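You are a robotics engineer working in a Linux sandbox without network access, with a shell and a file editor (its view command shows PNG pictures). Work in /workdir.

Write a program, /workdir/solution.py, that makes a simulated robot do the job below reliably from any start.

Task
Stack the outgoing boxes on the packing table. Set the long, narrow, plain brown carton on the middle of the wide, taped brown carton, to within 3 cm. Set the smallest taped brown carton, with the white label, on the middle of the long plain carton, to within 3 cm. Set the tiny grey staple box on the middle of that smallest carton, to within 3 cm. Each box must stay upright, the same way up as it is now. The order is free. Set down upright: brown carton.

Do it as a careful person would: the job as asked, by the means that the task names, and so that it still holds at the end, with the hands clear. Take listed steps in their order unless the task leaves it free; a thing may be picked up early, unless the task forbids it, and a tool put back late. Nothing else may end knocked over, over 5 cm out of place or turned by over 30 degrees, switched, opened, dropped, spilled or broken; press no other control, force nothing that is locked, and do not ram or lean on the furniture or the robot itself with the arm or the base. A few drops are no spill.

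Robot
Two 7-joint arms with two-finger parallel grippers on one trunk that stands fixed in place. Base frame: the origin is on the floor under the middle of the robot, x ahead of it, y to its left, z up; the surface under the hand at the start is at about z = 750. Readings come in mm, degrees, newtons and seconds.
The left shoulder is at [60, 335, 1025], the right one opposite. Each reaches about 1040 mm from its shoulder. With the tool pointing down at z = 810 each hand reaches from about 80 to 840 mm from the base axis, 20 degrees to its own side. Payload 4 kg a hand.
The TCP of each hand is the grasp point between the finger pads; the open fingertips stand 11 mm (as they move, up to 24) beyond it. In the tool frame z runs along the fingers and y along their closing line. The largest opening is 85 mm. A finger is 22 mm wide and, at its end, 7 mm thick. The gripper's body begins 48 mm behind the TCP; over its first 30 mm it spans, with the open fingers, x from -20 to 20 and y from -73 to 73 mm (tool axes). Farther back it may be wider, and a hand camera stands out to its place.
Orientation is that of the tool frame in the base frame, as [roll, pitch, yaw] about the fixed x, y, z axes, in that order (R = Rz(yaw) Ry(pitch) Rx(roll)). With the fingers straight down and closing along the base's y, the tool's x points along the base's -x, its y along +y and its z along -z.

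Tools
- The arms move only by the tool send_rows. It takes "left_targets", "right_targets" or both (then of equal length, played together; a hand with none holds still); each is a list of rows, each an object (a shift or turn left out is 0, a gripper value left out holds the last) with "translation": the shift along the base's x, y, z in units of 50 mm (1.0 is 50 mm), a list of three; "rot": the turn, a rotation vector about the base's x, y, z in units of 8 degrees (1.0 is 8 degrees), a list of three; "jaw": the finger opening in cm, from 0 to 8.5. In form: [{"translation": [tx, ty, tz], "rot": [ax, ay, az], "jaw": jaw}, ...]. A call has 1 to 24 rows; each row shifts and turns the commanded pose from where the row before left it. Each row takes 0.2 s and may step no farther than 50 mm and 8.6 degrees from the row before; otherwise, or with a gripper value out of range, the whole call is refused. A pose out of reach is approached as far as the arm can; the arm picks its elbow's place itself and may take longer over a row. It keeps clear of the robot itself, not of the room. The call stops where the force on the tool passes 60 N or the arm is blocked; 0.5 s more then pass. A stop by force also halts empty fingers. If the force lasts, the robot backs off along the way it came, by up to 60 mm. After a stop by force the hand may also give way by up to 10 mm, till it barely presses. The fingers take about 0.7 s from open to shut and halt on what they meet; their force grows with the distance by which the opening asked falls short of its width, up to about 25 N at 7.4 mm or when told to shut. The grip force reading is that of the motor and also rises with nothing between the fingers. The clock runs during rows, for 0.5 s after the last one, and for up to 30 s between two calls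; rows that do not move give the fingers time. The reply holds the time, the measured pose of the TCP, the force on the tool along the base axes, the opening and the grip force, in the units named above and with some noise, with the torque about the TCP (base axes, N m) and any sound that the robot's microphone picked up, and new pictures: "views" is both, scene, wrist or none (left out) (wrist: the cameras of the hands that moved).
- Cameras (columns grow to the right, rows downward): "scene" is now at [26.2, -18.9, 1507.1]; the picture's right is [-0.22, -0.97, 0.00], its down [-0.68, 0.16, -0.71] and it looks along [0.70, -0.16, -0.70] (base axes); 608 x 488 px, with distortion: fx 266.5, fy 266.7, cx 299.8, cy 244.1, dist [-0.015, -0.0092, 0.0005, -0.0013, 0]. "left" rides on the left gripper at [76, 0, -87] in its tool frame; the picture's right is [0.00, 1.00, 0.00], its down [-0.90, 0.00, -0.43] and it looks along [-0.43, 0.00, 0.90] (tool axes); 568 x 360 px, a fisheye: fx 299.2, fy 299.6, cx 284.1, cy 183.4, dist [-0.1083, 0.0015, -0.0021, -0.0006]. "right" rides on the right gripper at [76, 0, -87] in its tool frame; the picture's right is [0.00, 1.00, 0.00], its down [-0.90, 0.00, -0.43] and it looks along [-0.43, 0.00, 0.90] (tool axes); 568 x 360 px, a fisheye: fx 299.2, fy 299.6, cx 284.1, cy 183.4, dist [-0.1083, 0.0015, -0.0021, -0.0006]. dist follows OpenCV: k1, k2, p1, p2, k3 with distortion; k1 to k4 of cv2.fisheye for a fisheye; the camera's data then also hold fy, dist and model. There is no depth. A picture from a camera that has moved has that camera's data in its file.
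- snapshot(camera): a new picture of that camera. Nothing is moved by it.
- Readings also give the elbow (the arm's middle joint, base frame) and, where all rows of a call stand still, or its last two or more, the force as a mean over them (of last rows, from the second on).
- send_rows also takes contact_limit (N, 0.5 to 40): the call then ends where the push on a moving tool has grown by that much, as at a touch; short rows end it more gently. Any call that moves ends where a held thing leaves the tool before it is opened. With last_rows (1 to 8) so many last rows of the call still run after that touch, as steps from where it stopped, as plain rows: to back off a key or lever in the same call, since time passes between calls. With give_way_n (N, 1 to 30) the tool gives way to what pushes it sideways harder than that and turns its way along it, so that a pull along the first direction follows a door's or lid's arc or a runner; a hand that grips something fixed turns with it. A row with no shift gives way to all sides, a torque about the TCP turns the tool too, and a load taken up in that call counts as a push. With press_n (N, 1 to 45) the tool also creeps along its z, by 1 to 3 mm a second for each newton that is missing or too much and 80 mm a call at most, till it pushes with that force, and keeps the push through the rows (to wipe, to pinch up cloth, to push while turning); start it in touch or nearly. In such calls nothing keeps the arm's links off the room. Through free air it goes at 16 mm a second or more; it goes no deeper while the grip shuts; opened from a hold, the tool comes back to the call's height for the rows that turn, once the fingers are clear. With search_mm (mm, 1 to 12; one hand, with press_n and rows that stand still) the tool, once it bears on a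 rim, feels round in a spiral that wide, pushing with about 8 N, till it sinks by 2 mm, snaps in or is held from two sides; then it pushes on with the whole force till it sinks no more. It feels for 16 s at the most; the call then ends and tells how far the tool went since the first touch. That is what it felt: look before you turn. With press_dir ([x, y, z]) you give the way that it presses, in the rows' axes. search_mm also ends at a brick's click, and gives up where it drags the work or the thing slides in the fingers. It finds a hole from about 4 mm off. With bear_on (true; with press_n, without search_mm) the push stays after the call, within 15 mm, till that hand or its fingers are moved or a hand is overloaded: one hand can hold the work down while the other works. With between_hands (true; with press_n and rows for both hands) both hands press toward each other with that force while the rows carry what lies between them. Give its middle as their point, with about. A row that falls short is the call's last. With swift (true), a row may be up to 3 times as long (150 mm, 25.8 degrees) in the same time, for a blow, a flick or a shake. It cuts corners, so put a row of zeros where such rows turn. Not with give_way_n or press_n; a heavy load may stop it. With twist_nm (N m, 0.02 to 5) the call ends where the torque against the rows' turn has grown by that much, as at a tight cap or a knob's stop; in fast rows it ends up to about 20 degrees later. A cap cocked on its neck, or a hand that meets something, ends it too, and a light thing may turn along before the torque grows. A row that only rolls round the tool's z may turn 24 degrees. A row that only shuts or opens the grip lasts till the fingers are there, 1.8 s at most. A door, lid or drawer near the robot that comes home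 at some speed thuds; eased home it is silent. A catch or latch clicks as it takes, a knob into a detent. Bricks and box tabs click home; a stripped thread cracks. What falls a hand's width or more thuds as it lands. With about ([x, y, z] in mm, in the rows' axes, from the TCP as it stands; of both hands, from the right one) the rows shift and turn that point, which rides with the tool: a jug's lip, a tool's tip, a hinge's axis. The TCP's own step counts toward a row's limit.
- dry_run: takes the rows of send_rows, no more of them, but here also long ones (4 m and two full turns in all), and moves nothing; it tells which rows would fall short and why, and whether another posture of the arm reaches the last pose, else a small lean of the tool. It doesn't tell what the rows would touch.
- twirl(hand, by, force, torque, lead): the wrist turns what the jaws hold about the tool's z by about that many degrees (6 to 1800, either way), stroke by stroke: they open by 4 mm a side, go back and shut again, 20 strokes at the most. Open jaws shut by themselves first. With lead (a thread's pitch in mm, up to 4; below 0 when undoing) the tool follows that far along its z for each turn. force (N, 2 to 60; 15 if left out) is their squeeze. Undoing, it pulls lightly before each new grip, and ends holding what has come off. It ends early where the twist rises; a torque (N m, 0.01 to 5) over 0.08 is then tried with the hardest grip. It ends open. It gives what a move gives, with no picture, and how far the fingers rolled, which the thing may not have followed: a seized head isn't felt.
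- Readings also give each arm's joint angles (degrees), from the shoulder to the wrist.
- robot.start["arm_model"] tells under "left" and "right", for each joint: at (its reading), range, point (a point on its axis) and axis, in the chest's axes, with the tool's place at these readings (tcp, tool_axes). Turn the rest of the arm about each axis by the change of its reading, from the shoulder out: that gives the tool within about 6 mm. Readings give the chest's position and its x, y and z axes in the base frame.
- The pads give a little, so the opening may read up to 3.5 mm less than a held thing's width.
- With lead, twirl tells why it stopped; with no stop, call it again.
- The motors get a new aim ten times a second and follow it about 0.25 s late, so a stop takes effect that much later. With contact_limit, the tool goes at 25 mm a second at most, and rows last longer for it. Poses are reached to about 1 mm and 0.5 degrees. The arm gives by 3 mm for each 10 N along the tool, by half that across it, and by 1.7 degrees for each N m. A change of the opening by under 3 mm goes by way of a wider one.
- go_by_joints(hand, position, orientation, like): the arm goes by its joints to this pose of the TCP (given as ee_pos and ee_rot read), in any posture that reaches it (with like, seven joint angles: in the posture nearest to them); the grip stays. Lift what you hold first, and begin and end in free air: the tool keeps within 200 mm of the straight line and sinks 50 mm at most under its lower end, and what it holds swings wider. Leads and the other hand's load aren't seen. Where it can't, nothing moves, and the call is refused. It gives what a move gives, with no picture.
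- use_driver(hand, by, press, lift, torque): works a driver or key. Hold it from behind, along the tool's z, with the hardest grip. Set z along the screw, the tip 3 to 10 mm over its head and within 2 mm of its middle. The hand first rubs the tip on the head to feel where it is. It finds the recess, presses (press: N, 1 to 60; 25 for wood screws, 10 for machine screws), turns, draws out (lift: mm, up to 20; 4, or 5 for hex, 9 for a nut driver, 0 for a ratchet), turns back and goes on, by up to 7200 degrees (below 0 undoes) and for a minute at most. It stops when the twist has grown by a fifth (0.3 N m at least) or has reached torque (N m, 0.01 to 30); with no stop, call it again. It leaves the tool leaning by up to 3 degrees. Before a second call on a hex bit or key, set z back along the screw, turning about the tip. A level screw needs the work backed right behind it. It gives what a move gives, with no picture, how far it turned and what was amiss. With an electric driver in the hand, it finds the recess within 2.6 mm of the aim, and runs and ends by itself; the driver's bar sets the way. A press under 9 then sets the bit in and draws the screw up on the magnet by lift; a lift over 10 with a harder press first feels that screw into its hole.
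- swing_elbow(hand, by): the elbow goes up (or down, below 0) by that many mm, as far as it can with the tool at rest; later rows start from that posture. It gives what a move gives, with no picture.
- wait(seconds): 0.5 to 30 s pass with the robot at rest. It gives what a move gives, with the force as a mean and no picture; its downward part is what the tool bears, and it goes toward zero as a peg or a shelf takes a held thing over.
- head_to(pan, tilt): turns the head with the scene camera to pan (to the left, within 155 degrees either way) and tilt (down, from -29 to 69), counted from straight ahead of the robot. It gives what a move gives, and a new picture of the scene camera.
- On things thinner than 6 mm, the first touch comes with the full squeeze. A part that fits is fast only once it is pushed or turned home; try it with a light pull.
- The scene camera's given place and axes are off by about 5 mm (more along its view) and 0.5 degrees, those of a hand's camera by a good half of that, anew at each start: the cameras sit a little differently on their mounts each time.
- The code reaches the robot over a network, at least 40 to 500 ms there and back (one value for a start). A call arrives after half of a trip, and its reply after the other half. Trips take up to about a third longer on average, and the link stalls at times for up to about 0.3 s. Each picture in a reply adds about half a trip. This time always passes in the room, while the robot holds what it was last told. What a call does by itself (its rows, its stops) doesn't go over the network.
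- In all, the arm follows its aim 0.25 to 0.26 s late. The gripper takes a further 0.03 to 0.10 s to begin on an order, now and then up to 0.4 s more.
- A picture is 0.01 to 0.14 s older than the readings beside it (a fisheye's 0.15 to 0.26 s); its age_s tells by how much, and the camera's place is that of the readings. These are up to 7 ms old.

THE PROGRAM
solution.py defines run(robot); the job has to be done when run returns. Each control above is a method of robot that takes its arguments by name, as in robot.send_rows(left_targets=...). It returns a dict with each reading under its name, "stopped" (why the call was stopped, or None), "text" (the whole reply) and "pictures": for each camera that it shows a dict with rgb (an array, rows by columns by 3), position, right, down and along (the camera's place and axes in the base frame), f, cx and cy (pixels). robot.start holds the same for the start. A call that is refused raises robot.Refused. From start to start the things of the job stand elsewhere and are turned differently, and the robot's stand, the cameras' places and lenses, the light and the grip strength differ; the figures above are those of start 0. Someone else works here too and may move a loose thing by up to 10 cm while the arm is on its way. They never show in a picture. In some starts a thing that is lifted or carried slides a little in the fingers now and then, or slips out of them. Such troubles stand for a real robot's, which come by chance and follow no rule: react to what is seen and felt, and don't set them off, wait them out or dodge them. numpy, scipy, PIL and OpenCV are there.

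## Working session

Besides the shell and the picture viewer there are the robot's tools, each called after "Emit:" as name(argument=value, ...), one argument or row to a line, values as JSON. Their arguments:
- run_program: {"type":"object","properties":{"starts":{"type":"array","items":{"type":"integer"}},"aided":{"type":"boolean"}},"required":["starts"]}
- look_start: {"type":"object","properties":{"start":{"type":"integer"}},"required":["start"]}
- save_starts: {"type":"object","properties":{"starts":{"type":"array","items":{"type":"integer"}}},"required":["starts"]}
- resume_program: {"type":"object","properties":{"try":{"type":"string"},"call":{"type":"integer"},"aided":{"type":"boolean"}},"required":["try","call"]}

Start 0 reads:
time_s: 0.0
left_ee_pos: [437.9, 140.5, 1070.1]
left_ee_rot: [-180.0, 0.0, 180.0]
left_contact_force: [-0.4, 0.1, 0.1]
left_wrist_torque: [0.02, 0.01, 0.0]
left_opening: 85.0
left_grasp_force: 0.0
left_joint angles: [1.5, 18.9, -35.3, 82.9, 10.9, 81.7, 143.1]
left_elbow: [192.0, 334.6, 1425.1]
right_ee_pos: [458.3, -292.3, 1099.2]
right_ee_rot: [179.9, 0.1, 179.9]
right_contact_force: [0.1, 0.6, -0.5]
right_wrist_torque: [-0.02, 0.04, 0.01]
right_opening: 85.2
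right_grasp_force: 0.1
right_joint angles: [-43.0, 32.3, -84.0, 81.6, 32.1, 93.8, 142.5]
right_elbow: [212.0, -489.3, 1384.6]
chest position: [-0.2, -0.2, 1024.7]
chest axes: [[1.0, -0.0002, 0.0], [0.0002, 1.0, 0.0], [0.0, 0.0, 1.0]]
head pan, tilt: [-12.9, 44.5]
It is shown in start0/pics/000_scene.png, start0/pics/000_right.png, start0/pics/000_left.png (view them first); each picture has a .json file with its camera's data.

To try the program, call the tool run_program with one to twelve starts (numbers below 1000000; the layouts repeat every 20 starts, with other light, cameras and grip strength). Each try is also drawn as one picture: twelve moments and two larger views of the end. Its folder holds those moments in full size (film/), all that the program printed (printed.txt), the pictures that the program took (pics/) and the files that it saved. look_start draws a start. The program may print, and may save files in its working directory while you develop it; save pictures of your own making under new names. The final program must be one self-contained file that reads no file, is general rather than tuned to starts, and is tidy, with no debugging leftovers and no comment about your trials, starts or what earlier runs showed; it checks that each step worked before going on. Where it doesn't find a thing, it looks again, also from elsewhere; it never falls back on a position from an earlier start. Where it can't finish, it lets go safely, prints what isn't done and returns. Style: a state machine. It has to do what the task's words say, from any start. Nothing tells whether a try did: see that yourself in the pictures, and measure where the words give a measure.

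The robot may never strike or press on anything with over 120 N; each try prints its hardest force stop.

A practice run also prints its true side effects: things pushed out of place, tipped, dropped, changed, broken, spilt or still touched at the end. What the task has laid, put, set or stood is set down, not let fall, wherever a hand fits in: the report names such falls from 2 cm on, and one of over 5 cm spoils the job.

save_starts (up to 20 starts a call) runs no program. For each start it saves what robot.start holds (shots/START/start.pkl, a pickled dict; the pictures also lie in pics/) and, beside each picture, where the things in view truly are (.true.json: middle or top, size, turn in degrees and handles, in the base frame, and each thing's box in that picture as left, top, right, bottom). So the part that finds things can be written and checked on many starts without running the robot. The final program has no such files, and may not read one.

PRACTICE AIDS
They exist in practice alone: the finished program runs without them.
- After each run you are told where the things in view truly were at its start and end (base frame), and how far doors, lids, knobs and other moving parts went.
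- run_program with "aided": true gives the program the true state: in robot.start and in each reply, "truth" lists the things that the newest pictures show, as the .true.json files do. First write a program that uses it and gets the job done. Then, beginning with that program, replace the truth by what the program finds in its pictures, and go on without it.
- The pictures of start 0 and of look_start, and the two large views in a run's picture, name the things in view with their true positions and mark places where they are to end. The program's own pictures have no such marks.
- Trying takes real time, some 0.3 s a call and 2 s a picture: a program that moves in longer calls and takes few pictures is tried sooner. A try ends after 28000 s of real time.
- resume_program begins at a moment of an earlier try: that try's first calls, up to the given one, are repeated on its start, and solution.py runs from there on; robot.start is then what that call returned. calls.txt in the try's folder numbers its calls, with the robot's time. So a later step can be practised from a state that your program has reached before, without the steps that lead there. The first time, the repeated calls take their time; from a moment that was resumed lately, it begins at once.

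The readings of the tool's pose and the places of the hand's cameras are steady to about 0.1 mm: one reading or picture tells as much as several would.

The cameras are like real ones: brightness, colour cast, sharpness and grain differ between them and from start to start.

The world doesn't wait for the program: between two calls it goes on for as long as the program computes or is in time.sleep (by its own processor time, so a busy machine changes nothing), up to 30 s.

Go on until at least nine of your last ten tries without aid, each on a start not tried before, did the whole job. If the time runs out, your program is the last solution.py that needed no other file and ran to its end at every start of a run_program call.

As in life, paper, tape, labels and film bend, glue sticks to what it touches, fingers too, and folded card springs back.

```bash
cd /workdir; ls -laR . | head -50; cat start0/pics/*.json; nproc; free -g; python3 -c "import numpy, scipy, cv2, PIL; print(numpy.__version__, scipy.__version__, cv2.__version__, PIL.__version__)"; python3 --version; pip list 2>/dev/null
```

```text
.:
total 16
drwxr-xr-x  4 agent agent 4096 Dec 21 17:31 .
drwxr-xr-x 22 root  root  4096 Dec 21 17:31 ..
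drwxr-xr-x  2 agent agent 4096 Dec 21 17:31 pics
drwxr-xr-x  3 agent agent 4096 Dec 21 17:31 start0

./pics:
total 8
drwxr-xr-x 2 agent agent 4096 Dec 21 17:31 .
drwxr-xr-x 4 agent agent 4096 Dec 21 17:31 ..

./start0:
total 12
drwxr-xr-x 3 agent agent 4096 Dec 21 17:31 .
drwxr-xr-x 4 agent agent 4096 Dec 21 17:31 ..
drwxr-xr-x 2 agent agent 4096 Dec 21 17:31 pics

./start0/pics:
total 888
drwxr-xr-x 2 agent agent   4096 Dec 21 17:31 .
drwxr-xr-x 3 agent agent   4096 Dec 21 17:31 ..
-rw-r--r-- 1 agent agent    273 Jan  1  1970 000_left.json
-rw-r--r-- 1 agent agent 249286 Jan  1  1970 000_left.png
-rw-r--r-- 1 agent agent    273 Jan  1  1970 000_right.json
-rw-r--r-- 1 agent agent 249767 Jan  1  1970 000_right.png
-rw-r--r-- 1 agent agent    274 Jan  1  1970 000_scene.json
-rw-r--r-- 1 agent agent 388246 Jan  1  1970 000_scene.png
{"position": [360.7, 140.9, 1157.1], "right": [0.0007, 1.0, -0.0011], "down": [0.9022, -0.0002, 0.4313], "along": [0.4313, -0.0013, -0.9022], "f": 299.2, "cx": 284.1, "cy": 183.4, "fy": 299.6, "dist": [-0.1083, 0.0015, -0.0021, -0.0006], "model": "fisheye", "age_s": 0.201}{"position": [382.0, -292.7, 1187.5], "right": [0.0011, 1.0, -0.0002], "down": [0.9017, -0.001, 0.4324], "along": [0.4324, -0.0007, -0.9017], "f": 299.2, "cx": 284.1, "cy": 183.4, "fy": 299.6, "dist": [-0.1083, 0.0015, -0.0021, -0.0006], "model": "fisheye", "age_s": 0.204}{"position": [26.2, -18.9, 1507.1], "right": [-0.2239, -0.9746, 0.0], "down": [-0.683, 0.1569, -0.7134], "along": [0.6953, -0.1597, -0.7007], "f": 266.5, "cx": 299.8, "cy": 244.1, "fy": 266.7, "dist": [-0.015, -0.0092, 0.0005, -0.0013, 0], "model": "radial", "age_s": 0.037}2
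               total        used        free      shared  buff/cache   available
Mem:               3           0           3           0           0           3
Swap:              0           0           0
2.3.5 1.16.1 4.12.0 12.3.0
Python 3.13.15
```

View /workdir/start0/pics/000_scene.png

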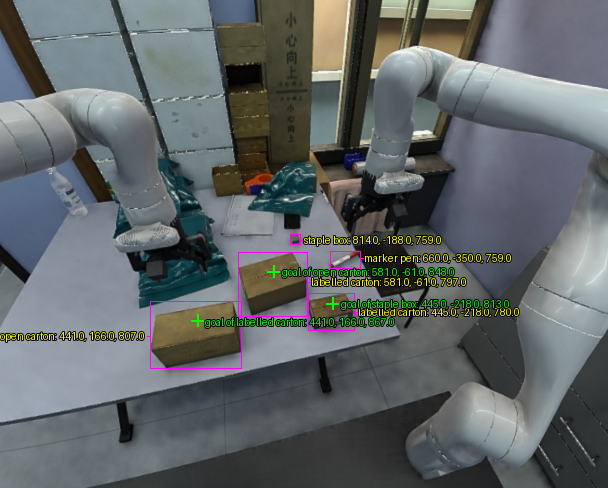

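View /workdir/start0/pics/000_right.png

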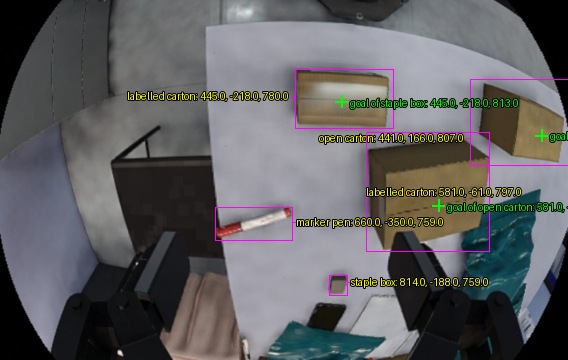

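View /workdir/start0/pics/000_left.png

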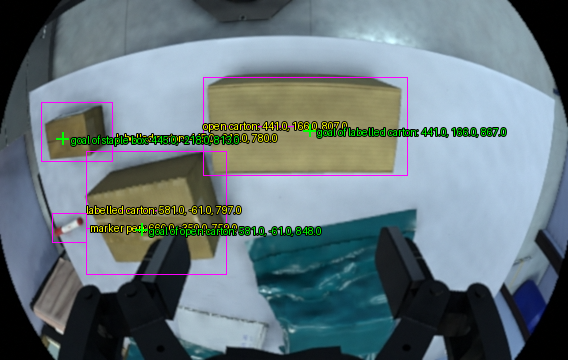

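Emit:
save_starts(
  starts=[0,1,2,3,4,5,6,7,8,9,10,11,12,13,14,15,16,17,18,19],
)

```text
shots/0: start.pkl, pics/000_scene.true.json, pics/000_right.true.json, pics/000_left.true.json
shots/1: start.pkl, pics/000_scene.true.json, pics/000_right.true.json, pics/000_left.true.json
shots/2: start.pkl, pics/000_scene.true.json, pics/000_right.true.json, pics/000_left.true.json
shots/3: start.pkl, pics/000_scene.true.json, pics/000_right.true.json, pics/000_left.true.json
shots/4: start.pkl, pics/000_scene.true.json, pics/000_right.true.json, pics/000_left.true.json
shots/5: start.pkl, pics/000_scene.true.json, pics/000_right.true.json, pics/000_left.true.json
shots/6: start.pkl, pics/000_scene.true.json, pics/000_right.true.json, pics/000_left.true.json
shots/7: start.pkl, pics/000_scene.true.json, pics/000_right.true.json, pics/000_left.true.json
shots/8: start.pkl, pics/000_scene.true.json, pics/000_right.true.json, pics/000_left.true.json
shots/9: start.pkl, pics/000_scene.true.json, pics/000_right.true.json, pics/000_left.true.json
shots/10: start.pkl, pics/000_scene.true.json, pics/000_right.true.json, pics/000_left.true.json
shots/11: start.pkl, pics/000_scene.true.json, pics/000_right.true.json, pics/000_left.true.json
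shots/12: start.pkl, pics/000_scene.true.json, pics/000_right.true.json, pics/000_left.true.json
shots/13: start.pkl, pics/000_scene.true.json, pics/000_right.true.json, pics/000_left.true.json
shots/14: start.pkl, pics/000_scene.true.json, pics/000_right.true.json, pics/000_left.true.json
shots/15: start.pkl, pics/000_scene.true.json, pics/000_right.true.json, pics/000_left.true.json
shots/16: start.pkl, pics/000_scene.true.json, pics/000_right.true.json, pics/000_left.true.json
shots/17: start.pkl, pics/000_scene.true.json, pics/000_right.true.json, pics/000_left.true.json
shots/18: start.pkl, pics/000_scene.true.json, pics/000_right.true.json, pics/000_left.true.json
shots/19: start.pkl, pics/000_scene.true.json, pics/000_right.true.json, pics/000_left.true.json
```

```bash
cd /workdir; ls -la shots/0 shots/0/pics; cat shots/0/pics/000_scene.true.json; echo; python3 -c "
import pickle
d=pickle.load(open('shots/0/start.pkl','rb'))
for k,v in d.items():
    if k=='pictures':
        for c,p in v.items():
            print(c,{a:(b if a!='rgb' else b.shape) for a,b in p.items()})
    else: print(k,repr(v))
"
```

```text
shots/0:
total 2088
drwxr-xr-x  3 agent agent    4096 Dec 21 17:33 .
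drwxr-xr-x 22 agent agent    4096 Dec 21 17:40 ..
drwxr-xr-x  2 agent agent    4096 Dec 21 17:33 pics
-rw-r--r--  1 agent agent 2122020 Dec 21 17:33 start.pkl

shots/0/pics:
total 900
drwxr-xr-x 2 agent agent   4096 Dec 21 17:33 .
drwxr-xr-x 3 agent agent   4096 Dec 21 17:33 ..
-rw-r--r-- 1 agent agent    273 Jan  1  1970 000_left.json
-rw-r--r-- 1 agent agent 248081 Jan  1  1970 000_left.png
-rw-r--r-- 1 agent agent    858 Jan  1  1970 000_left.true.json
-rw-r--r-- 1 agent agent    273 Jan  1  1970 000_right.json
-rw-r--r-- 1 agent agent 246635 Jan  1  1970 000_right.png
-rw-r--r-- 1 agent agent    890 Jan  1  1970 000_right.true.json
-rw-r--r-- 1 agent agent    274 Jan  1  1970 000_scene.json
-rw-r--r-- 1 agent agent 388613 Jan  1  1970 000_scene.png
-rw-r--r-- 1 agent agent    892 Jan  1  1970 000_scene.true.json
{"time_s": 0.0, "things": [{"name": "open carton", "centre": [441.0, 166.0, 807.0], "size": [205.0, 100.0, 114.0], "yaw": -90.0, "tilt": 0, "foot_top_z": [750.0, 864.0], "box": [150, 301, 241, 368]}, {"name": "labelled carton", "centre": [581.0, -61.0, 797.0], "size": [190.0, 130.0, 95.0], "yaw": 99.0, "tilt": 0, "foot_top_z": [750.0, 845.0], "box": [238, 252, 307, 316]}, {"name": "labelled carton", "centre": [445.0, -218.0, 780.0], "size": [120.0, 70.0, 60.0], "yaw": -90.0, "tilt": 0, "foot_top_z": [750.0, 810.0], "box": [308, 293, 354, 330]}, {"name": "staple box", "centre": [814.0, -188.0, 759.0], "size": [40.0, 30.0, 18.0], "yaw": 177.0, "tilt": 0, "foot_top_z": [750.0, 768.0], "box": [290, 234, 300, 244]}, {"name": "marker pen", "centre": [660.0, -350.0, 759.0], "size": [135.0, 20.0, 18.0], "yaw": -70.0, "tilt": 0, "foot_top_z": [750.0, 768.0], "box": [330, 251, 360, 268]}]}
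stopped None
text 'time_s: 0.0\nleft_ee_pos: [437.9, 140.5, 1070.1]\nleft_ee_rot: [-180.0, 0.0, 180.0]\nleft_contact_force: [-0.4, 0.1, 0.1]\nleft_wrist_torque: [0.02, 0.01, 0.0]\nleft_opening: 85.0\nleft_grasp_force: 0.0\nleft_joint angles: [1.5, 18.9, -35.3, 82.9, 10.9, 81.7, 143.1]\nleft_elbow: [192.0, 334.6, 1425.1]\nright_ee_pos: [458.3, -292.3, 1099.2]\nright_ee_rot: [179.9, 0.1, 179.9]\nright_contact_force: [0.1, 0.6, -0.5]\nright_wrist_torque: [-0.02, 0.04, 0.01]\nright_opening: 85.2\nright_grasp_force: 0.1\nright_joint angles: [-43.0, 32.3, -84.0, 81.6, 32.1, 93.8, 142.5]\nright_elbow: [212.0, -489.3, 1384.6]\nchest position: [-0.2, -0.2, 1024.7]\nchest axes: [[1.0, -0.0002, 0.0], [0.0002, 1.0, 0.0], [0.0, 0.0, 1.0]]\nhead pan, tilt: [-12.9, 44.5]'
time_s 0.0
left_ee_pos [437.9, 140.5, 1070.1]
left_ee_rot [-180.0, 0.0, 180.0]
left_contact_force [-0.4, 0.1, 0.1]
left_wrist_torque [0.02, 0.01, 0.0]
left_opening 85.0
left_grasp_force 0.0
left_joint angles [1.5, 18.9, -35.3, 82.9, 10.9, 81.7, 143.1]
left_elbow [192.0, 334.6, 1425.1]
right_ee_pos [458.3, -292.3, 1099.2]
right_ee_rot [179.9, 0.1, 179.9]
right_contact_force [0.1, 0.6, -0.5]
right_wrist_torque [-0.02, 0.04, 0.01]
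right_opening 85.2
right_grasp_force 0.1
right_joint angles [-43.0, 32.3, -84.0, 81.6, 32.1, 93.8, 142.5]
right_elbow [212.0, -489.3, 1384.6]
chest position [-0.2, -0.2, 1024.7]
chest axes [[1.0, -0.0002, 0.0], [0.0002, 1.0, 0.0], [0.0, 0.0, 1.0]]
head pan, tilt [-12.9, 44.5]
scene {'position': array([  26.2,  -18.9, 1507.1]), 'right': array([-0.2239, -0.9746,  0.    ]), 'down': array([-0.683 ,  0.1569, -0.7134]), 'along': array([ 0.6953, -0.1597, -0.7007]), 'f': 266.5, 'cx': 299.8, 'cy': 244.1, 'fy': 266.7, 'dist': array([-0.015 , -0.0092,  0.0005, -0.0013,  0.    ]), 'model': 'radial', 'age_s': 0.037, 'rgb': (488, 608, 3)}
right {'position': array([ 382. , -292.7, 1187.5]), 'right': array([ 1.1e-03,  1.0e+00, -2.0e-04]), 'down': array([ 0.9017, -0.001 ,  0.4324]), 'along': array([ 4.324e-01, -7.000e-04, -9.017e-01]), 'f': 299.2, 'cx': 284.1, 'cy': 183.4, 'fy': 299.6, 'dist': array([-0.1083,  0.0015, -0.0021, -0.0006]), 'model': 'fisheye', 'age_s': 0.204, 'rgb': (360, 568, 3)}
left {'position': array([ 360.7,  140.9, 1157.1]), 'right': array([ 7.0e-04,  1.0e+00, -1.1e-03]), 'down': array([ 9.022e-01, -2.000e-04,  4.313e-01]), 'along': array([ 0.4313, -0.0013, -0.9022]), 'f': 299.2, 'cx': 284.1, 'cy': 183.4, 'fy': 299.6, 'dist': array([-0.1083,  0.0015, -0.0021, -0.0006]), 'model': 'fisheye', 'age_s': 0.201, 'rgb': (360, 568, 3)}
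arm_model {'left': {'at': [1.55, 18.91, -35.28, 82.87, 10.9, 81.65, 143.07], 'range': [[-175.0, 175.0], [-126.0, 126.0], [-175.0, 175.0], [2.0, 145.0], [-175.0, 175.0], [-117.0, 117.0], [-175.0, 175.0]], 'point': [[60.0, 330.0, -128.4], [60.1, 335.4, 0.0], [128.5, 339.9, 199.0], [193.0, 333.0, 399.2], [354.2, 203.9, 370.2], [437.8, 140.8, 354.8], [437.7, 140.6, 187.4]], 'axis': [[0.0, 0.0, -1.0], [0.027, 0.9996, 0.0], [0.324, -0.0087, 0.946], [0.5683, 0.8013, -0.1872], [0.7907, -0.5947, -0.1451], [0.6011, 0.7992, 0.0], [0.0, -0.0001, -1.0]], 'slides': [False, False, False, False, False, False, False], 'tcp': [437.7, 140.6, 45.3], 'tool_axes': [[-1.0, 0.0002, 0.0], [0.0002, 1.0, -0.0001], [0.0, -0.0001, -1.0]]}, 'right': {'at': [-43.0, 32.25, -83.99, 81.6, 32.15, 93.82, 142.49], 'range': [[-175.0, 175.0], [-126.0, 126.0], [-175.0, 175.0], [2.0, 145.0], [-175.0, 175.0], [-117.0, 117.0], [-175.0, 175.0]], 'point': [[60.0, -330.0, -128.4], [56.3, -333.9, 0.0], [134.1, -415.2, 177.9], [212.7, -487.6, 359.2], [374.4, -357.0, 376.8], [458.2, -292.6, 384.1], [458.3, -292.4, 216.6]], 'axis': [[0.0, 0.0, 1.0], [0.6821, 0.7313, 0.0], [-0.3903, 0.364, -0.8457], [-0.5436, 0.6502, 0.5307], [-0.7921, -0.6065, -0.0683], [-0.6079, 0.794, -0.0002], [-0.0015, -0.0009, 1.0]], 'slides': [False, False, False, False, False, False, False], 'tcp': [458.5, -292.2, 74.6], 'tool_axes': [[-1.0, 0.0012, -0.0015], [0.0012, 1.0, 0.0009], [0.0015, 0.0009, -1.0]]}}
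```

```bash
cd /workdir; cat > show_truth.py <<'E'
import json,pickle,sys
for s in range(20):
    d=pickle.load(open(f'shots/{s}/start.pkl','rb'))
    print('start',s,d['left_ee_pos'],d['left_ee_rot'],d['right_ee_pos'],d['right_ee_rot'],d['head pan, tilt'], d['pictures']['scene']['position'], d['pictures']['scene']['f'], d['pictures']['scene']['rgb'].shape)
    seen={}
    for c in ['scene','left','right']:
        for t in json.load(open(f'shots/{s}/pics/000_{c}.true.json'))['things']:
            seen.setdefault((t['name'],tuple(t['centre']),tuple(t['size']),t['yaw'],tuple(t['foot_top_z'])),[]).append(c[0])
    for k,v in seen.items(): print('   ',k,''.join(v))
E
python3 show_truth.py
python3 - <<'E'
import cv2,numpy as np
ims=[cv2.imread(f'/workdir/shots/{s}/pics/000_scene.png') for s in range(20)]
for k in range(0,20,6):
    g=ims[k:k+6]
    while len(g)<6: g.append(np.zeros_like(ims[0]))
    cv2.imwrite(f'/workdir/pics/m{k}.png',np.vstack([np.hstack(g[:3]),np.hstack(g[3:])]))
E
```

```text
start 0 [437.9, 140.5, 1070.1] [-180.0, 0.0, 180.0] [458.3, -292.3, 1099.2] [179.9, 0.1, 179.9] [-12.9, 44.5] [  26.2  -18.9 1507.1] 266.5 (488, 608, 3)
    ('open carton', (441.0, 166.0, 807.0), (205.0, 100.0, 114.0), -90.0, (750.0, 864.0)) slr
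    ('labelled carton', (581.0, -61.0, 797.0), (190.0, 130.0, 95.0), 99.0, (750.0, 845.0)) slr
    ('labelled carton', (445.0, -218.0, 780.0), (120.0, 70.0, 60.0), -90.0, (750.0, 810.0)) slr
    ('staple box', (814.0, -188.0, 759.0), (40.0, 30.0, 18.0), 177.0, (750.0, 768.0)) slr
    ('marker pen', (660.0, -350.0, 759.0), (135.0, 20.0, 18.0), -70.0, (750.0, 768.0)) slr
start 1 [424.4, 176.8, 1154.9] [-180.0, 0.0, 180.0] [401.8, -223.7, 1117.7] [180.0, 0.1, 180.0] [3.7, 54.3] [  18.7    4.8 1493.4] 330.5 (488, 608, 3)
    ('open carton', (549.0, 206.0, 807.0), (205.0, 100.0, 114.0), -90.0, (750.0, 864.0)) slr
    ('labelled carton', (532.0, -36.0, 797.0), (190.0, 130.0, 95.0), 18.0, (750.0, 845.0)) slr
    ('labelled carton', (495.0, -280.0, 780.0), (120.0, 70.0, 60.0), -90.0, (750.0, 810.0)) slr
    ('staple box', (776.0, -83.0, 759.0), (40.0, 30.0, 18.0), -15.0, (750.0, 768.0)) slr
    ('marker pen', (660.0, -300.0, 759.0), (135.0, 20.0, 18.0), -70.0, (750.0, 768.0)) slr
start 2 [435.0, 149.1, 1116.6] [-180.0, 0.0, 180.0] [396.6, -232.7, 1130.9] [-180.0, 0.1, -180.0] [-10.4, 42.4] [  28.6  -15.5 1510.2] 320.7 (488, 608, 3)
    ('open carton', (566.0, 186.0, 807.0), (205.0, 100.0, 114.0), -90.0, (750.0, 864.0)) slr
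    ('labelled carton', (524.0, -81.0, 797.0), (190.0, 130.0, 95.0), 90.0, (750.0, 845.0)) slr
    ('labelled carton', (491.0, -269.0, 780.0), (120.0, 70.0, 60.0), -90.0, (750.0, 810.0)) slr
    ('staple box', (852.0, -52.0, 759.0), (40.0, 30.0, 18.0), 154.0, (750.0, 768.0)) slr
start 3 [431.8, 158.0, 1112.2] [-180.0, 0.0, 179.9] [422.9, -180.3, 1107.7] [180.0, 0.0, 180.0] [-8.1, 51.9] [  20.6  -10.9 1496.6] 267.0 (488, 608, 3)
    ('open carton', (470.0, 221.0, 807.0), (205.0, 100.0, 114.0), -90.0, (750.0, 864.0)) slr
    ('labelled carton', (540.0, 1.0, 797.0), (190.0, 130.0, 95.0), -21.0, (750.0, 845.0)) slr
    ('labelled carton', (434.0, -286.0, 780.0), (120.0, 70.0, 60.0), -90.0, (750.0, 810.0)) slr
    ('staple box', (800.0, 41.0, 759.0), (40.0, 30.0, 18.0), 42.0, (750.0, 768.0)) slr
start 4 [435.5, 148.0, 1116.3] [180.0, 0.0, 180.0] [424.9, -175.5, 1139.6] [180.0, 0.0, -180.0] [2.1, 55.2] [  17.8    2.7 1492.3] 315.4 (488, 608, 3)
    ('open carton', (568.0, 292.0, 807.0), (205.0, 100.0, 114.0), -90.0, (750.0, 864.0)) slr
    ('labelled carton', (561.0, -116.0, 797.0), (190.0, 130.0, 95.0), 92.0, (750.0, 845.0)) slr
    ('labelled carton', (435.0, -342.0, 780.0), (120.0, 70.0, 60.0), -90.0, (750.0, 810.0)) slr
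    ('staple box', (854.0, -70.0, 759.0), (40.0, 30.0, 18.0), 85.0, (750.0, 768.0)) slr
start 5 [412.9, 202.1, 1147.2] [180.0, 0.0, -180.0] [423.2, -180.1, 1065.9] [-180.0, 0.0, 180.0] [8.0, 56.1] [  16.2   10.2 1491.1] 290.3 (488, 608, 3)
    ('open carton', (386.0, 258.0, 807.0), (205.0, 100.0, 114.0), -90.0, (750.0, 864.0)) slr
    ('labelled carton', (512.0, -27.0, 797.0), (190.0, 130.0, 95.0), -15.0, (750.0, 845.0)) slr
    ('labelled carton', (426.0, -252.0, 780.0), (120.0, 70.0, 60.0), -90.0, (750.0, 810.0)) slr
    ('staple box', (789.0, -28.0, 759.0), (40.0, 30.0, 18.0), 115.0, (750.0, 768.0)) slr
    ('marker pen', (660.0, -300.0, 759.0), (135.0, 20.0, 18.0), -70.0, (750.0, 768.0)) slr
start 6 [474.9, 264.2, 1068.1] [-180.0, 0.0, 180.0] [438.7, -137.9, 1119.9] [180.0, 0.0, -180.0] [0.4, 53.4] [1.9800e+01 6.0000e-01 1.4946e+03] 286.1 (488, 608, 3)
    ('open carton', (638.0, 416.0, 807.0), (205.0, 100.0, 114.0), -90.0, (750.0, 864.0)) slr
    ('labelled carton', (563.0, 62.0, 797.0), (190.0, 130.0, 95.0), -130.0, (750.0, 845.0)) slr
    ('labelled carton', (508.0, -347.0, 780.0), (120.0, 70.0, 60.0), -90.0, (750.0, 810.0)) slr
    ('staple box', (776.0, -144.0, 759.0), (40.0, 30.0, 18.0), 28.0, (750.0, 768.0)) slr
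start 7 [406.6, 214.6, 1146.0] [-180.0, 0.0, -180.0] [445.5, -113.1, 1072.2] [180.0, 0.0, 180.0] [7.5, 50.2] [  22.4   10.3 1499. ] 292.7 (488, 608, 3)
    ('open carton', (453.0, 359.0, 807.0), (205.0, 100.0, 114.0), -90.0, (750.0, 864.0)) slr
    ('labelled carton', (551.0, 10.0, 797.0), (190.0, 130.0, 95.0), 82.0, (750.0, 845.0)) slr
    ('labelled carton', (480.0, -187.0, 780.0), (120.0, 70.0, 60.0), -90.0, (750.0, 810.0)) slr
    ('staple box', (734.0, -35.0, 759.0), (40.0, 30.0, 18.0), 111.0, (750.0, 768.0)) slr
start 8 [420.6, 186.2, 1156.9] [-180.0, 0.0, 180.0] [464.1, -283.1, 1103.1] [180.0, 0.1, 179.9] [11.9, 46.0] [  25.2   17.1 1504.8] 279.0 (488, 608, 3)
    ('open carton', (572.0, 130.0, 807.0), (205.0, 100.0, 114.0), -90.0, (750.0, 864.0)) slr
    ('labelled carton', (577.0, -167.0, 797.0), (190.0, 130.0, 95.0), 86.0, (750.0, 845.0)) slr
    ('labelled carton', (423.0, -201.0, 780.0), (120.0, 70.0, 60.0), -90.0, (750.0, 810.0)) slr
    ('staple box', (742.0, 51.0, 759.0), (40.0, 30.0, 18.0), 5.0, (750.0, 768.0)) slr
    ('marker pen', (710.0, -350.0, 759.0), (135.0, 20.0, 18.0), -70.0, (750.0, 768.0)) slr
start 9 [466.7, 278.5, 1079.8] [180.0, 0.0, -180.0] [421.3, -184.3, 1067.2] [-180.0, 0.0, 180.0] [0.9, 43.8] [2.8800e+01 1.4000e+00 1.5081e+03] 299.2 (488, 608, 3)
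    ('open carton', (484.0, 321.0, 807.0), (205.0, 100.0, 114.0), -90.0, (750.0, 864.0)) slr
    ('labelled carton', (538.0, 57.0, 797.0), (190.0, 130.0, 95.0), 91.0, (750.0, 845.0)) slr
    ('labelled carton', (510.0, -272.0, 780.0), (120.0, 70.0, 60.0), -90.0, (750.0, 810.0)) slr
    ('staple box', (663.0, 10.0, 759.0), (40.0, 30.0, 18.0), -21.0, (750.0, 768.0)) slr
    ('marker pen', (660.0, -350.0, 759.0), (135.0, 20.0, 18.0), -70.0, (750.0, 768.0)) slr
start 10 [461.1, 287.7, 1075.4] [-180.0, 0.0, -180.0] [353.8, -128.3, 1167.9] [180.0, 0.0, -180.0] [18.2, 55.5] [  13.9   22.9 1491.8] 324.5 (488, 608, 3)
    ('open carton', (512.0, 433.0, 807.0), (205.0, 100.0, 114.0), -90.0, (750.0, 864.0)) slr
    ('labelled carton', (543.0, -20.0, 797.0), (190.0, 130.0, 95.0), 18.0, (750.0, 845.0)) slr
    ('labelled carton', (513.0, -211.0, 780.0), (120.0, 70.0, 60.0), -90.0, (750.0, 810.0)) slr
    ('staple box', (712.0, 45.0, 759.0), (40.0, 30.0, 18.0), -166.0, (750.0, 768.0)) slr
start 11 [368.6, 74.5, 1156.2] [-180.0, 0.0, 179.9] [390.8, -243.0, 1132.1] [179.9, 0.1, 179.9] [-11.5, 57.9] [  13.5  -14.1 1488.9] 308.0 (488, 608, 3)
    ('open carton', (480.0, 165.0, 807.0), (205.0, 100.0, 114.0), -90.0, (750.0, 864.0)) slr
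    ('labelled carton', (574.0, -93.0, 797.0), (190.0, 130.0, 95.0), -116.0, (750.0, 845.0)) slr
    ('labelled carton', (543.0, -337.0, 780.0), (120.0, 70.0, 60.0), -90.0, (750.0, 810.0)) slr
    ('staple box', (836.0, -101.0, 759.0), (40.0, 30.0, 18.0), 161.0, (750.0, 768.0)) slr
start 12 [371.5, 271.2, 1137.7] [180.0, 0.0, -180.0] [440.9, -129.7, 1120.6] [-180.0, 0.0, 180.0] [9.8, 53.5] [  18.6   13.  1494.5] 285.7 (488, 608, 3)
    ('open carton', (397.0, 346.0, 807.0), (205.0, 100.0, 114.0), -90.0, (750.0, 864.0)) slr
    ('labelled carton', (485.0, 60.0, 797.0), (190.0, 130.0, 95.0), 132.0, (750.0, 845.0)) slr
    ('labelled carton', (430.0, -166.0, 780.0), (120.0, 70.0, 60.0), -90.0, (750.0, 810.0)) slr
    ('staple box', (713.0, 55.0, 759.0), (40.0, 30.0, 18.0), -72.0, (750.0, 768.0)) slr
start 13 [472.1, 269.3, 1082.4] [-179.9, 0.0, -180.0] [443.6, -121.1, 1086.3] [-180.0, 0.0, -180.0] [11.6, 45.7] [  25.5   16.7 1505.4] 311.5 (488, 608, 3)
    ('open carton', (557.0, 382.0, 807.0), (205.0, 100.0, 114.0), -90.0, (750.0, 864.0)) slr
    ('labelled carton', (633.0, -54.0, 797.0), (190.0, 130.0, 95.0), 177.0, (750.0, 845.0)) slr
    ('labelled carton', (440.0, -146.0, 780.0), (120.0, 70.0, 60.0), -90.0, (750.0, 810.0)) slr
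    ('staple box', (735.0, 92.0, 759.0), (40.0, 30.0, 18.0), 54.0, (750.0, 768.0)) slr
start 14 [436.1, 146.0, 1073.8] [180.0, 0.0, -180.0] [424.9, -175.5, 1131.9] [180.0, 0.0, -180.0] [8.9, 47.8] [  24.4   12.6 1502.4] 291.0 (488, 608, 3)
    ('open carton', (625.0, 386.0, 807.0), (205.0, 100.0, 114.0), -90.0, (750.0, 864.0)) slr
    ('labelled carton', (673.0, -98.0, 797.0), (190.0, 130.0, 95.0), -172.0, (750.0, 845.0)) slr
    ('labelled carton', (557.0, -306.0, 780.0), (120.0, 70.0, 60.0), -90.0, (750.0, 810.0)) slr
    ('staple box', (854.0, -33.0, 759.0), (40.0, 30.0, 18.0), -150.0, (750.0, 768.0)) slr
start 15 [388.7, 245.4, 1138.6] [-180.0, 0.0, -180.0] [363.1, -98.3, 1140.4] [180.0, 0.0, -180.0] [15.3, 45.1] [  24.8   22.2 1506.2] 283.9 (488, 608, 3)
    ('open carton', (482.0, 391.0, 807.0), (205.0, 100.0, 114.0), -90.0, (750.0, 864.0)) slr
    ('labelled carton', (639.0, -11.0, 797.0), (190.0, 130.0, 95.0), -7.0, (750.0, 845.0)) slr
    ('labelled carton', (461.0, -131.0, 780.0), (120.0, 70.0, 60.0), -90.0, (750.0, 810.0)) slr
    ('staple box', (824.0, -95.0, 759.0), (40.0, 30.0, 18.0), -116.0, (750.0, 768.0)) slr
start 16 [433.9, 152.0, 1085.6] [180.0, 0.0, -180.0] [355.2, -123.5, 1158.9] [-180.0, 0.0, -180.0] [6.6, 48.9] [  23.8    9.3 1500.7] 303.4 (488, 608, 3)
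    ('open carton', (497.0, 394.0, 807.0), (205.0, 100.0, 114.0), -90.0, (750.0, 864.0)) slr
    ('labelled carton', (620.0, -71.0, 797.0), (190.0, 130.0, 95.0), 10.0, (750.0, 845.0)) slr
    ('labelled carton', (523.0, -323.0, 780.0), (120.0, 70.0, 60.0), -90.0, (750.0, 810.0)) slr
    ('staple box', (886.0, -71.0, 759.0), (40.0, 30.0, 18.0), -63.0, (750.0, 768.0)) slr
start 17 [365.4, 89.4, 1173.0] [180.0, 0.0, -180.0] [377.2, -263.3, 1139.3] [180.0, 0.1, 179.9] [-3.0, 55.3] [  17.7   -3.8 1492.1] 334.5 (488, 608, 3)
    ('open carton', (479.0, 140.0, 807.0), (205.0, 100.0, 114.0), -90.0, (750.0, 864.0)) slr
    ('labelled carton', (618.0, -171.0, 797.0), (190.0, 130.0, 95.0), -167.0, (750.0, 845.0)) slr
    ('labelled carton', (587.0, -379.0, 780.0), (120.0, 70.0, 60.0), -90.0, (750.0, 810.0)) slr
    ('staple box', (771.0, -131.0, 759.0), (40.0, 30.0, 18.0), 27.0, (750.0, 768.0)) slr
start 18 [437.9, 139.7, 1112.6] [-180.0, 0.0, -180.0] [419.7, -188.0, 1148.3] [180.0, 0.0, 179.9] [0.3, 60.8] [1.1500e+01 4.0000e-01 1.4854e+03] 333.5 (488, 608, 3)
    ('open carton', (510.0, 356.0, 807.0), (205.0, 100.0, 114.0), -90.0, (750.0, 864.0)) slr
    ('labelled carton', (478.0, -60.0, 797.0), (190.0, 130.0, 95.0), 158.0, (750.0, 845.0)) slr
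    ('labelled carton', (442.0, -343.0, 780.0), (120.0, 70.0, 60.0), -90.0, (750.0, 810.0)) slr
    ('staple box', (744.0, -143.0, 759.0), (40.0, 30.0, 18.0), 95.0, (750.0, 768.0)) slr
start 19 [385.9, 250.0, 1129.0] [180.0, 0.0, 180.0] [351.7, -133.4, 1170.8] [180.0, 0.0, 180.0] [10.2, 45.4] [  30.    15.5 1501.9] 320.0 (488, 608, 3)
    ('open carton', (571.0, 451.0, 807.0), (205.0, 100.0, 114.0), -90.0, (750.0, 864.0)) slr
    ('labelled carton', (609.0, -8.0, 797.0), (190.0, 130.0, 95.0), 171.0, (750.0, 845.0)) slr
    ('labelled carton', (464.0, -243.0, 780.0), (120.0, 70.0, 60.0), -90.0, (750.0, 810.0)) slr
    ('staple box', (785.0, -91.0, 759.0), (40.0, 30.0, 18.0), -31.0, (750.0, 768.0)) slr
```

View /workdir/pics/m0.png

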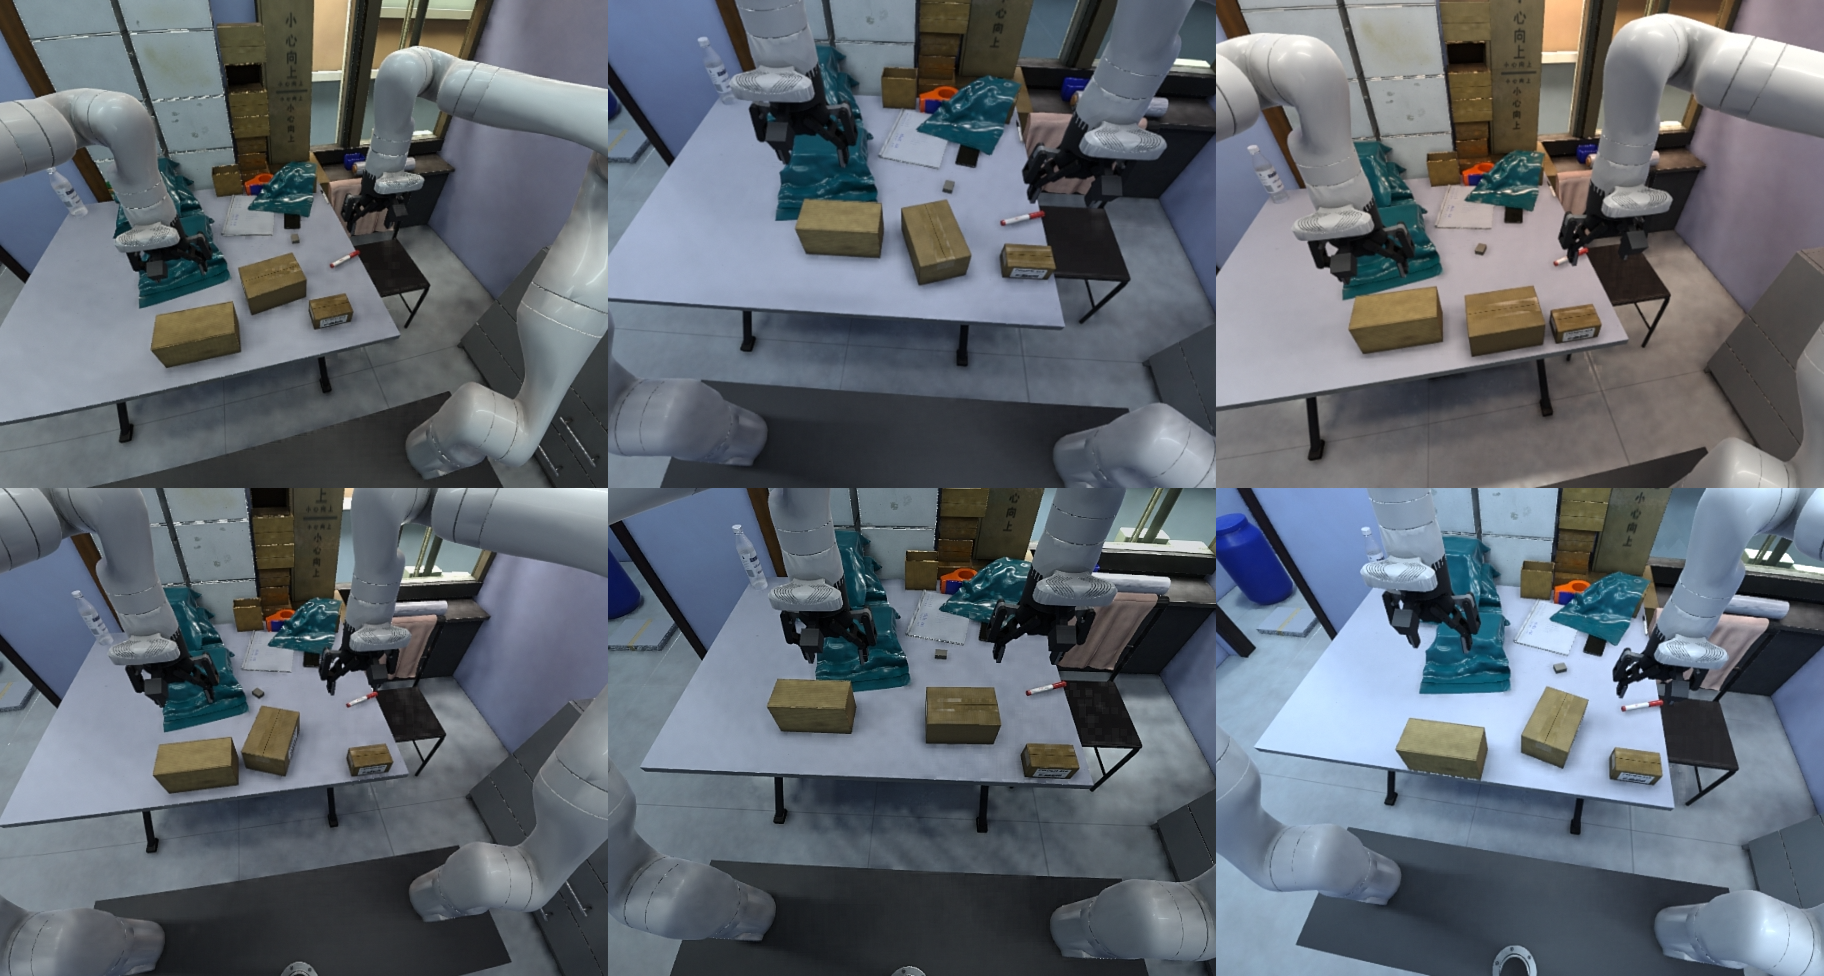

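View /workdir/pics/m6.png

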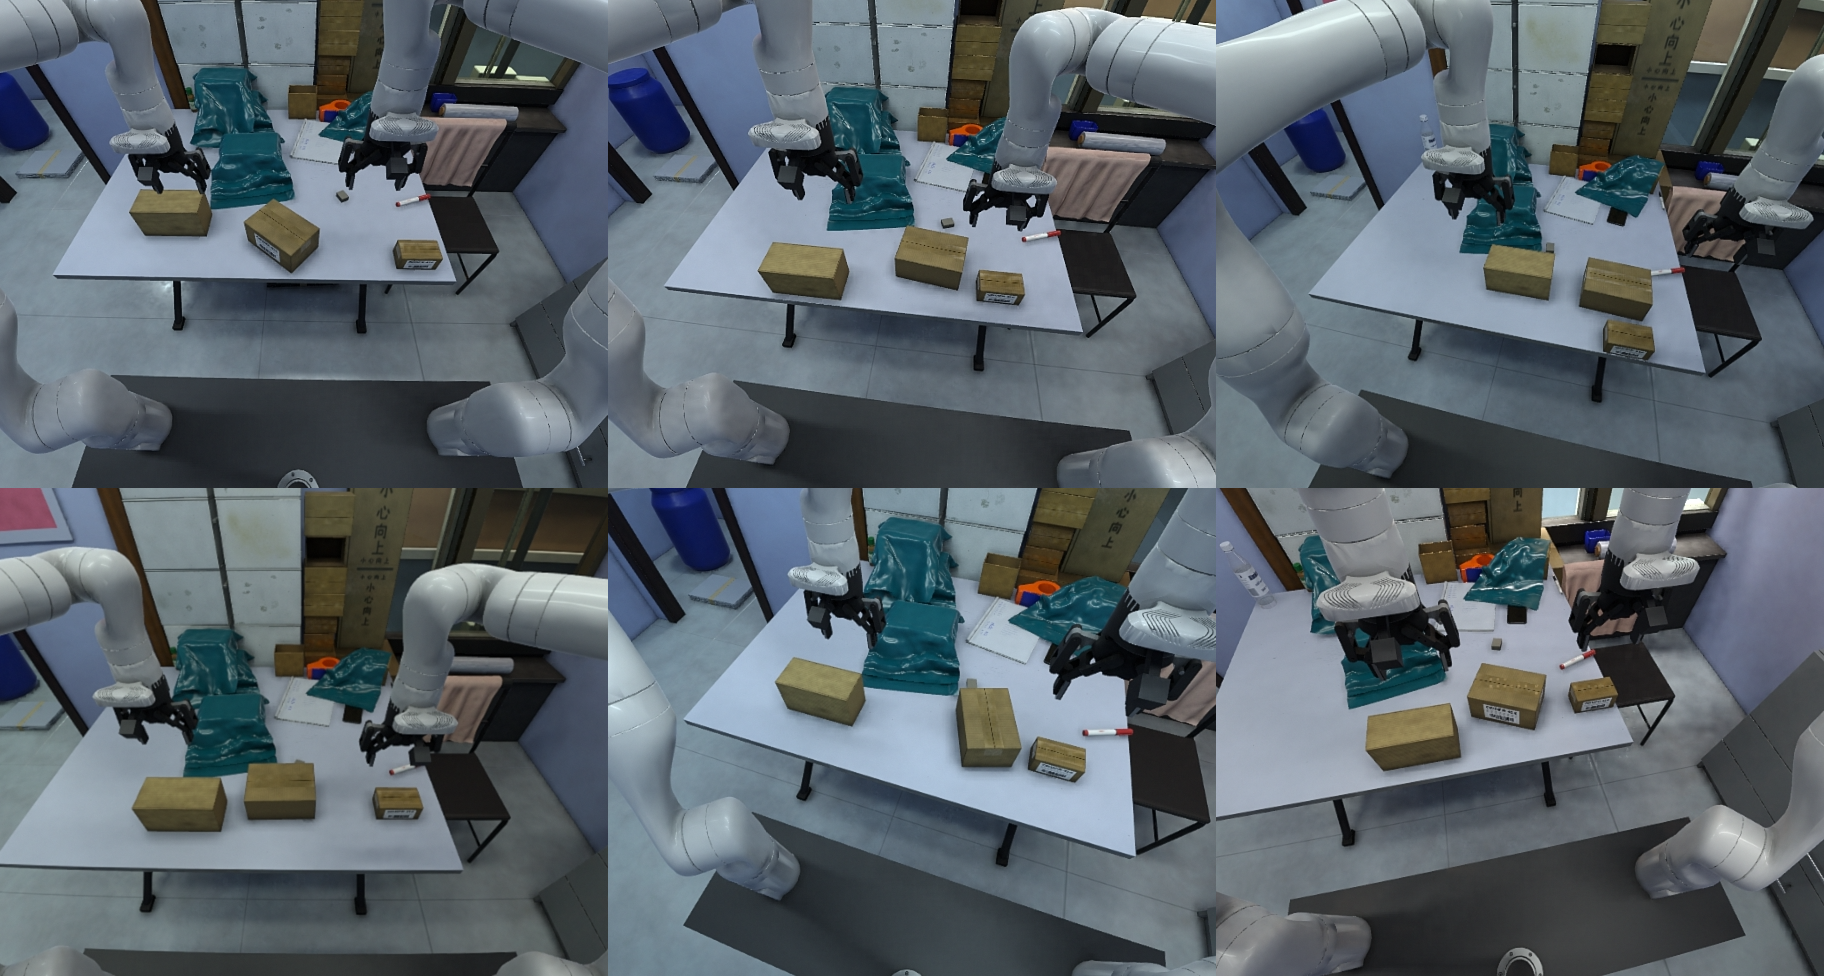

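```bash
cd /workdir; python3 - <<'E'
import cv2,numpy as np
L=[5,12,9,16,4,19]
rows=[]
for s in L:
    rows.append(np.hstack([cv2.imread(f'/workdir/shots/{s}/pics/000_{c}.png') for c in ['right','left']]))
cv2.imwrite('pics/w.png',np.vstack(rows[:4]))
E
```

```text
(no output)
```

View /workdir/pics/w.png

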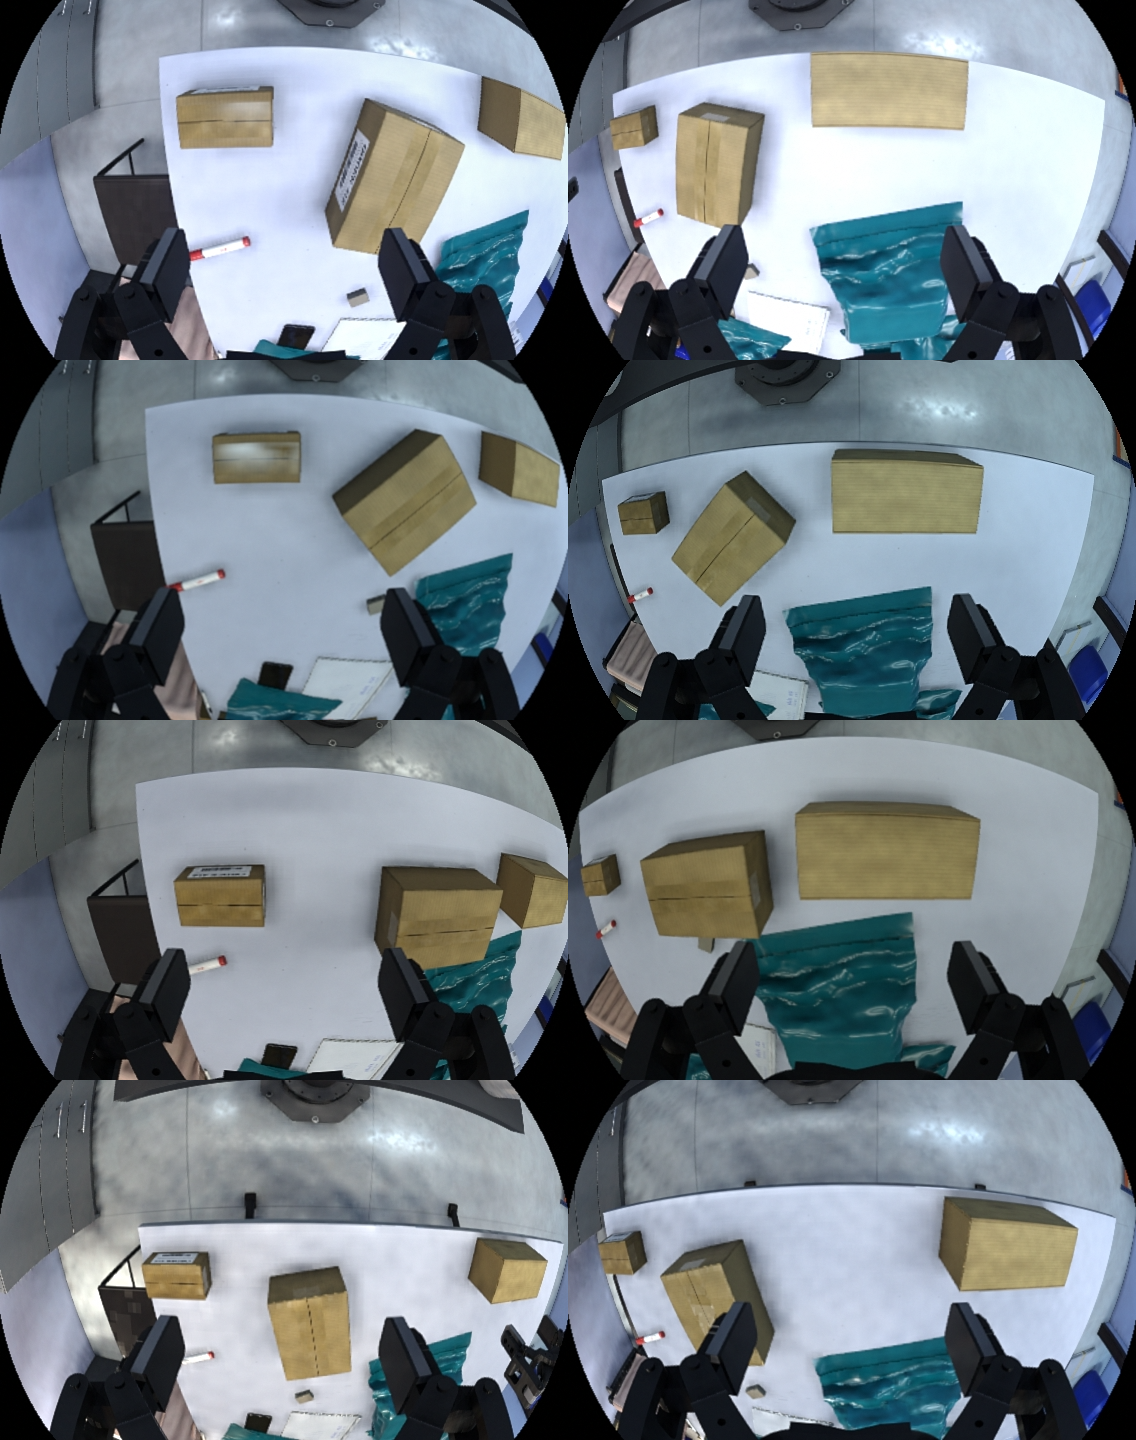

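```bash
cd /workdir; mkdir -p dev; cat > dev/base.py <<'E'
import numpy as np, time
from scipy.spatial.transform import Rotation as Rot
DOWN = np.diag([-1.0, 1.0, -1.0])
def Rz(d): return Rot.from_euler('z', d, degrees=True).as_matrix()
def Ry(d): return Rot.from_euler('y', d, degrees=True).as_matrix()
def Rx(d): return Rot.from_euler('x', d, degrees=True).as_matrix()
class Bot:
    def __init__(s, robot):
        s.r = robot; s.last = dict(robot.start)
    def upd(s, rep):
        s.last.update(rep); return rep
    def pos(s, h): return np.array(s.last[h + '_ee_pos'], float)
    def rot(s, h): return Rot.from_euler('xyz', s.last[h + '_ee_rot'], degrees=True).as_matrix()
    def show(s, tag=''):
        l = s.last
        print(tag, 't', l['time_s'], 'stop', l['stopped'])
        for h in ('left', 'right'):
            print('   ', h, l[h+'_ee_pos'], l[h+'_ee_rot'], 'F', l[h+'_contact_force'], 'T', l[h+'_wrist_torque'], 'op', l[h+'_opening'], l[h+'_grasp_force'], 'q', l[h+'_joint angles'], 'el', l[h+'_elbow'])
    def move(s, goals, jaw=None, step=45, astep=8, **kw):
        d = {}
        n = 1
        for h, (p, R) in goals.items():
            dp = np.array(p, float) - s.pos(h)
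            dr = np.zeros(3) if R is None else Rot.from_matrix(R @ s.rot(h).T).as_rotvec(degrees=True)
            d[h] = (dp, dr)
            n = max(n, int(np.ceil(np.linalg.norm(dp) / step)), int(np.ceil(np.linalg.norm(dr) / astep)))
        views = kw.pop('views', None)
        done = 0
        while done < n:
            k = min(24, n - done); done += k
            a = {}
            for h, (dp, dr) in d.items():
                row = {'translation': (dp / n / 50).tolist(), 'rot': (dr / n / 8).tolist()}
                if jaw is not None: row['jaw'] = jaw / 10
                a[h + '_targets'] = [row] * k
            if views and done == n: a['views'] = views
            rep = s.upd(s.r.send_rows(**a, **kw))
            if rep['stopped']: break
        return rep
E
cat dev/base.py > solution.py; cat >> solution.py <<'E'
def run(robot):
    b = Bot(robot)
    print([x for x in dir(robot) if not x.startswith('_')])
    b.show('start')
    r = b.move({'left': ([560, 300, 1050], Rz(90) @ DOWN)}, views='wrist'); print(r['text'])
    b.move({'left': ([640, 200, 1000], Rz(180) @ DOWN)}, views='both'); b.show('far')
    b.move({'left': ([470, 420, 980], Rz(250) @ DOWN)}, views='both'); b.show('leftend')
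    r = robot.dry_run(left_targets=[{'translation': [10, 0, 0]}, {'translation': [5, 0, 0]}]); print(r)
    r = robot.head_to(pan=0, tilt=45); print(r['text'], r['pictures'].keys())
    r = robot.snapshot(camera='right'); print(r.keys(), r['text'])
E
```

```text
(no output)
```

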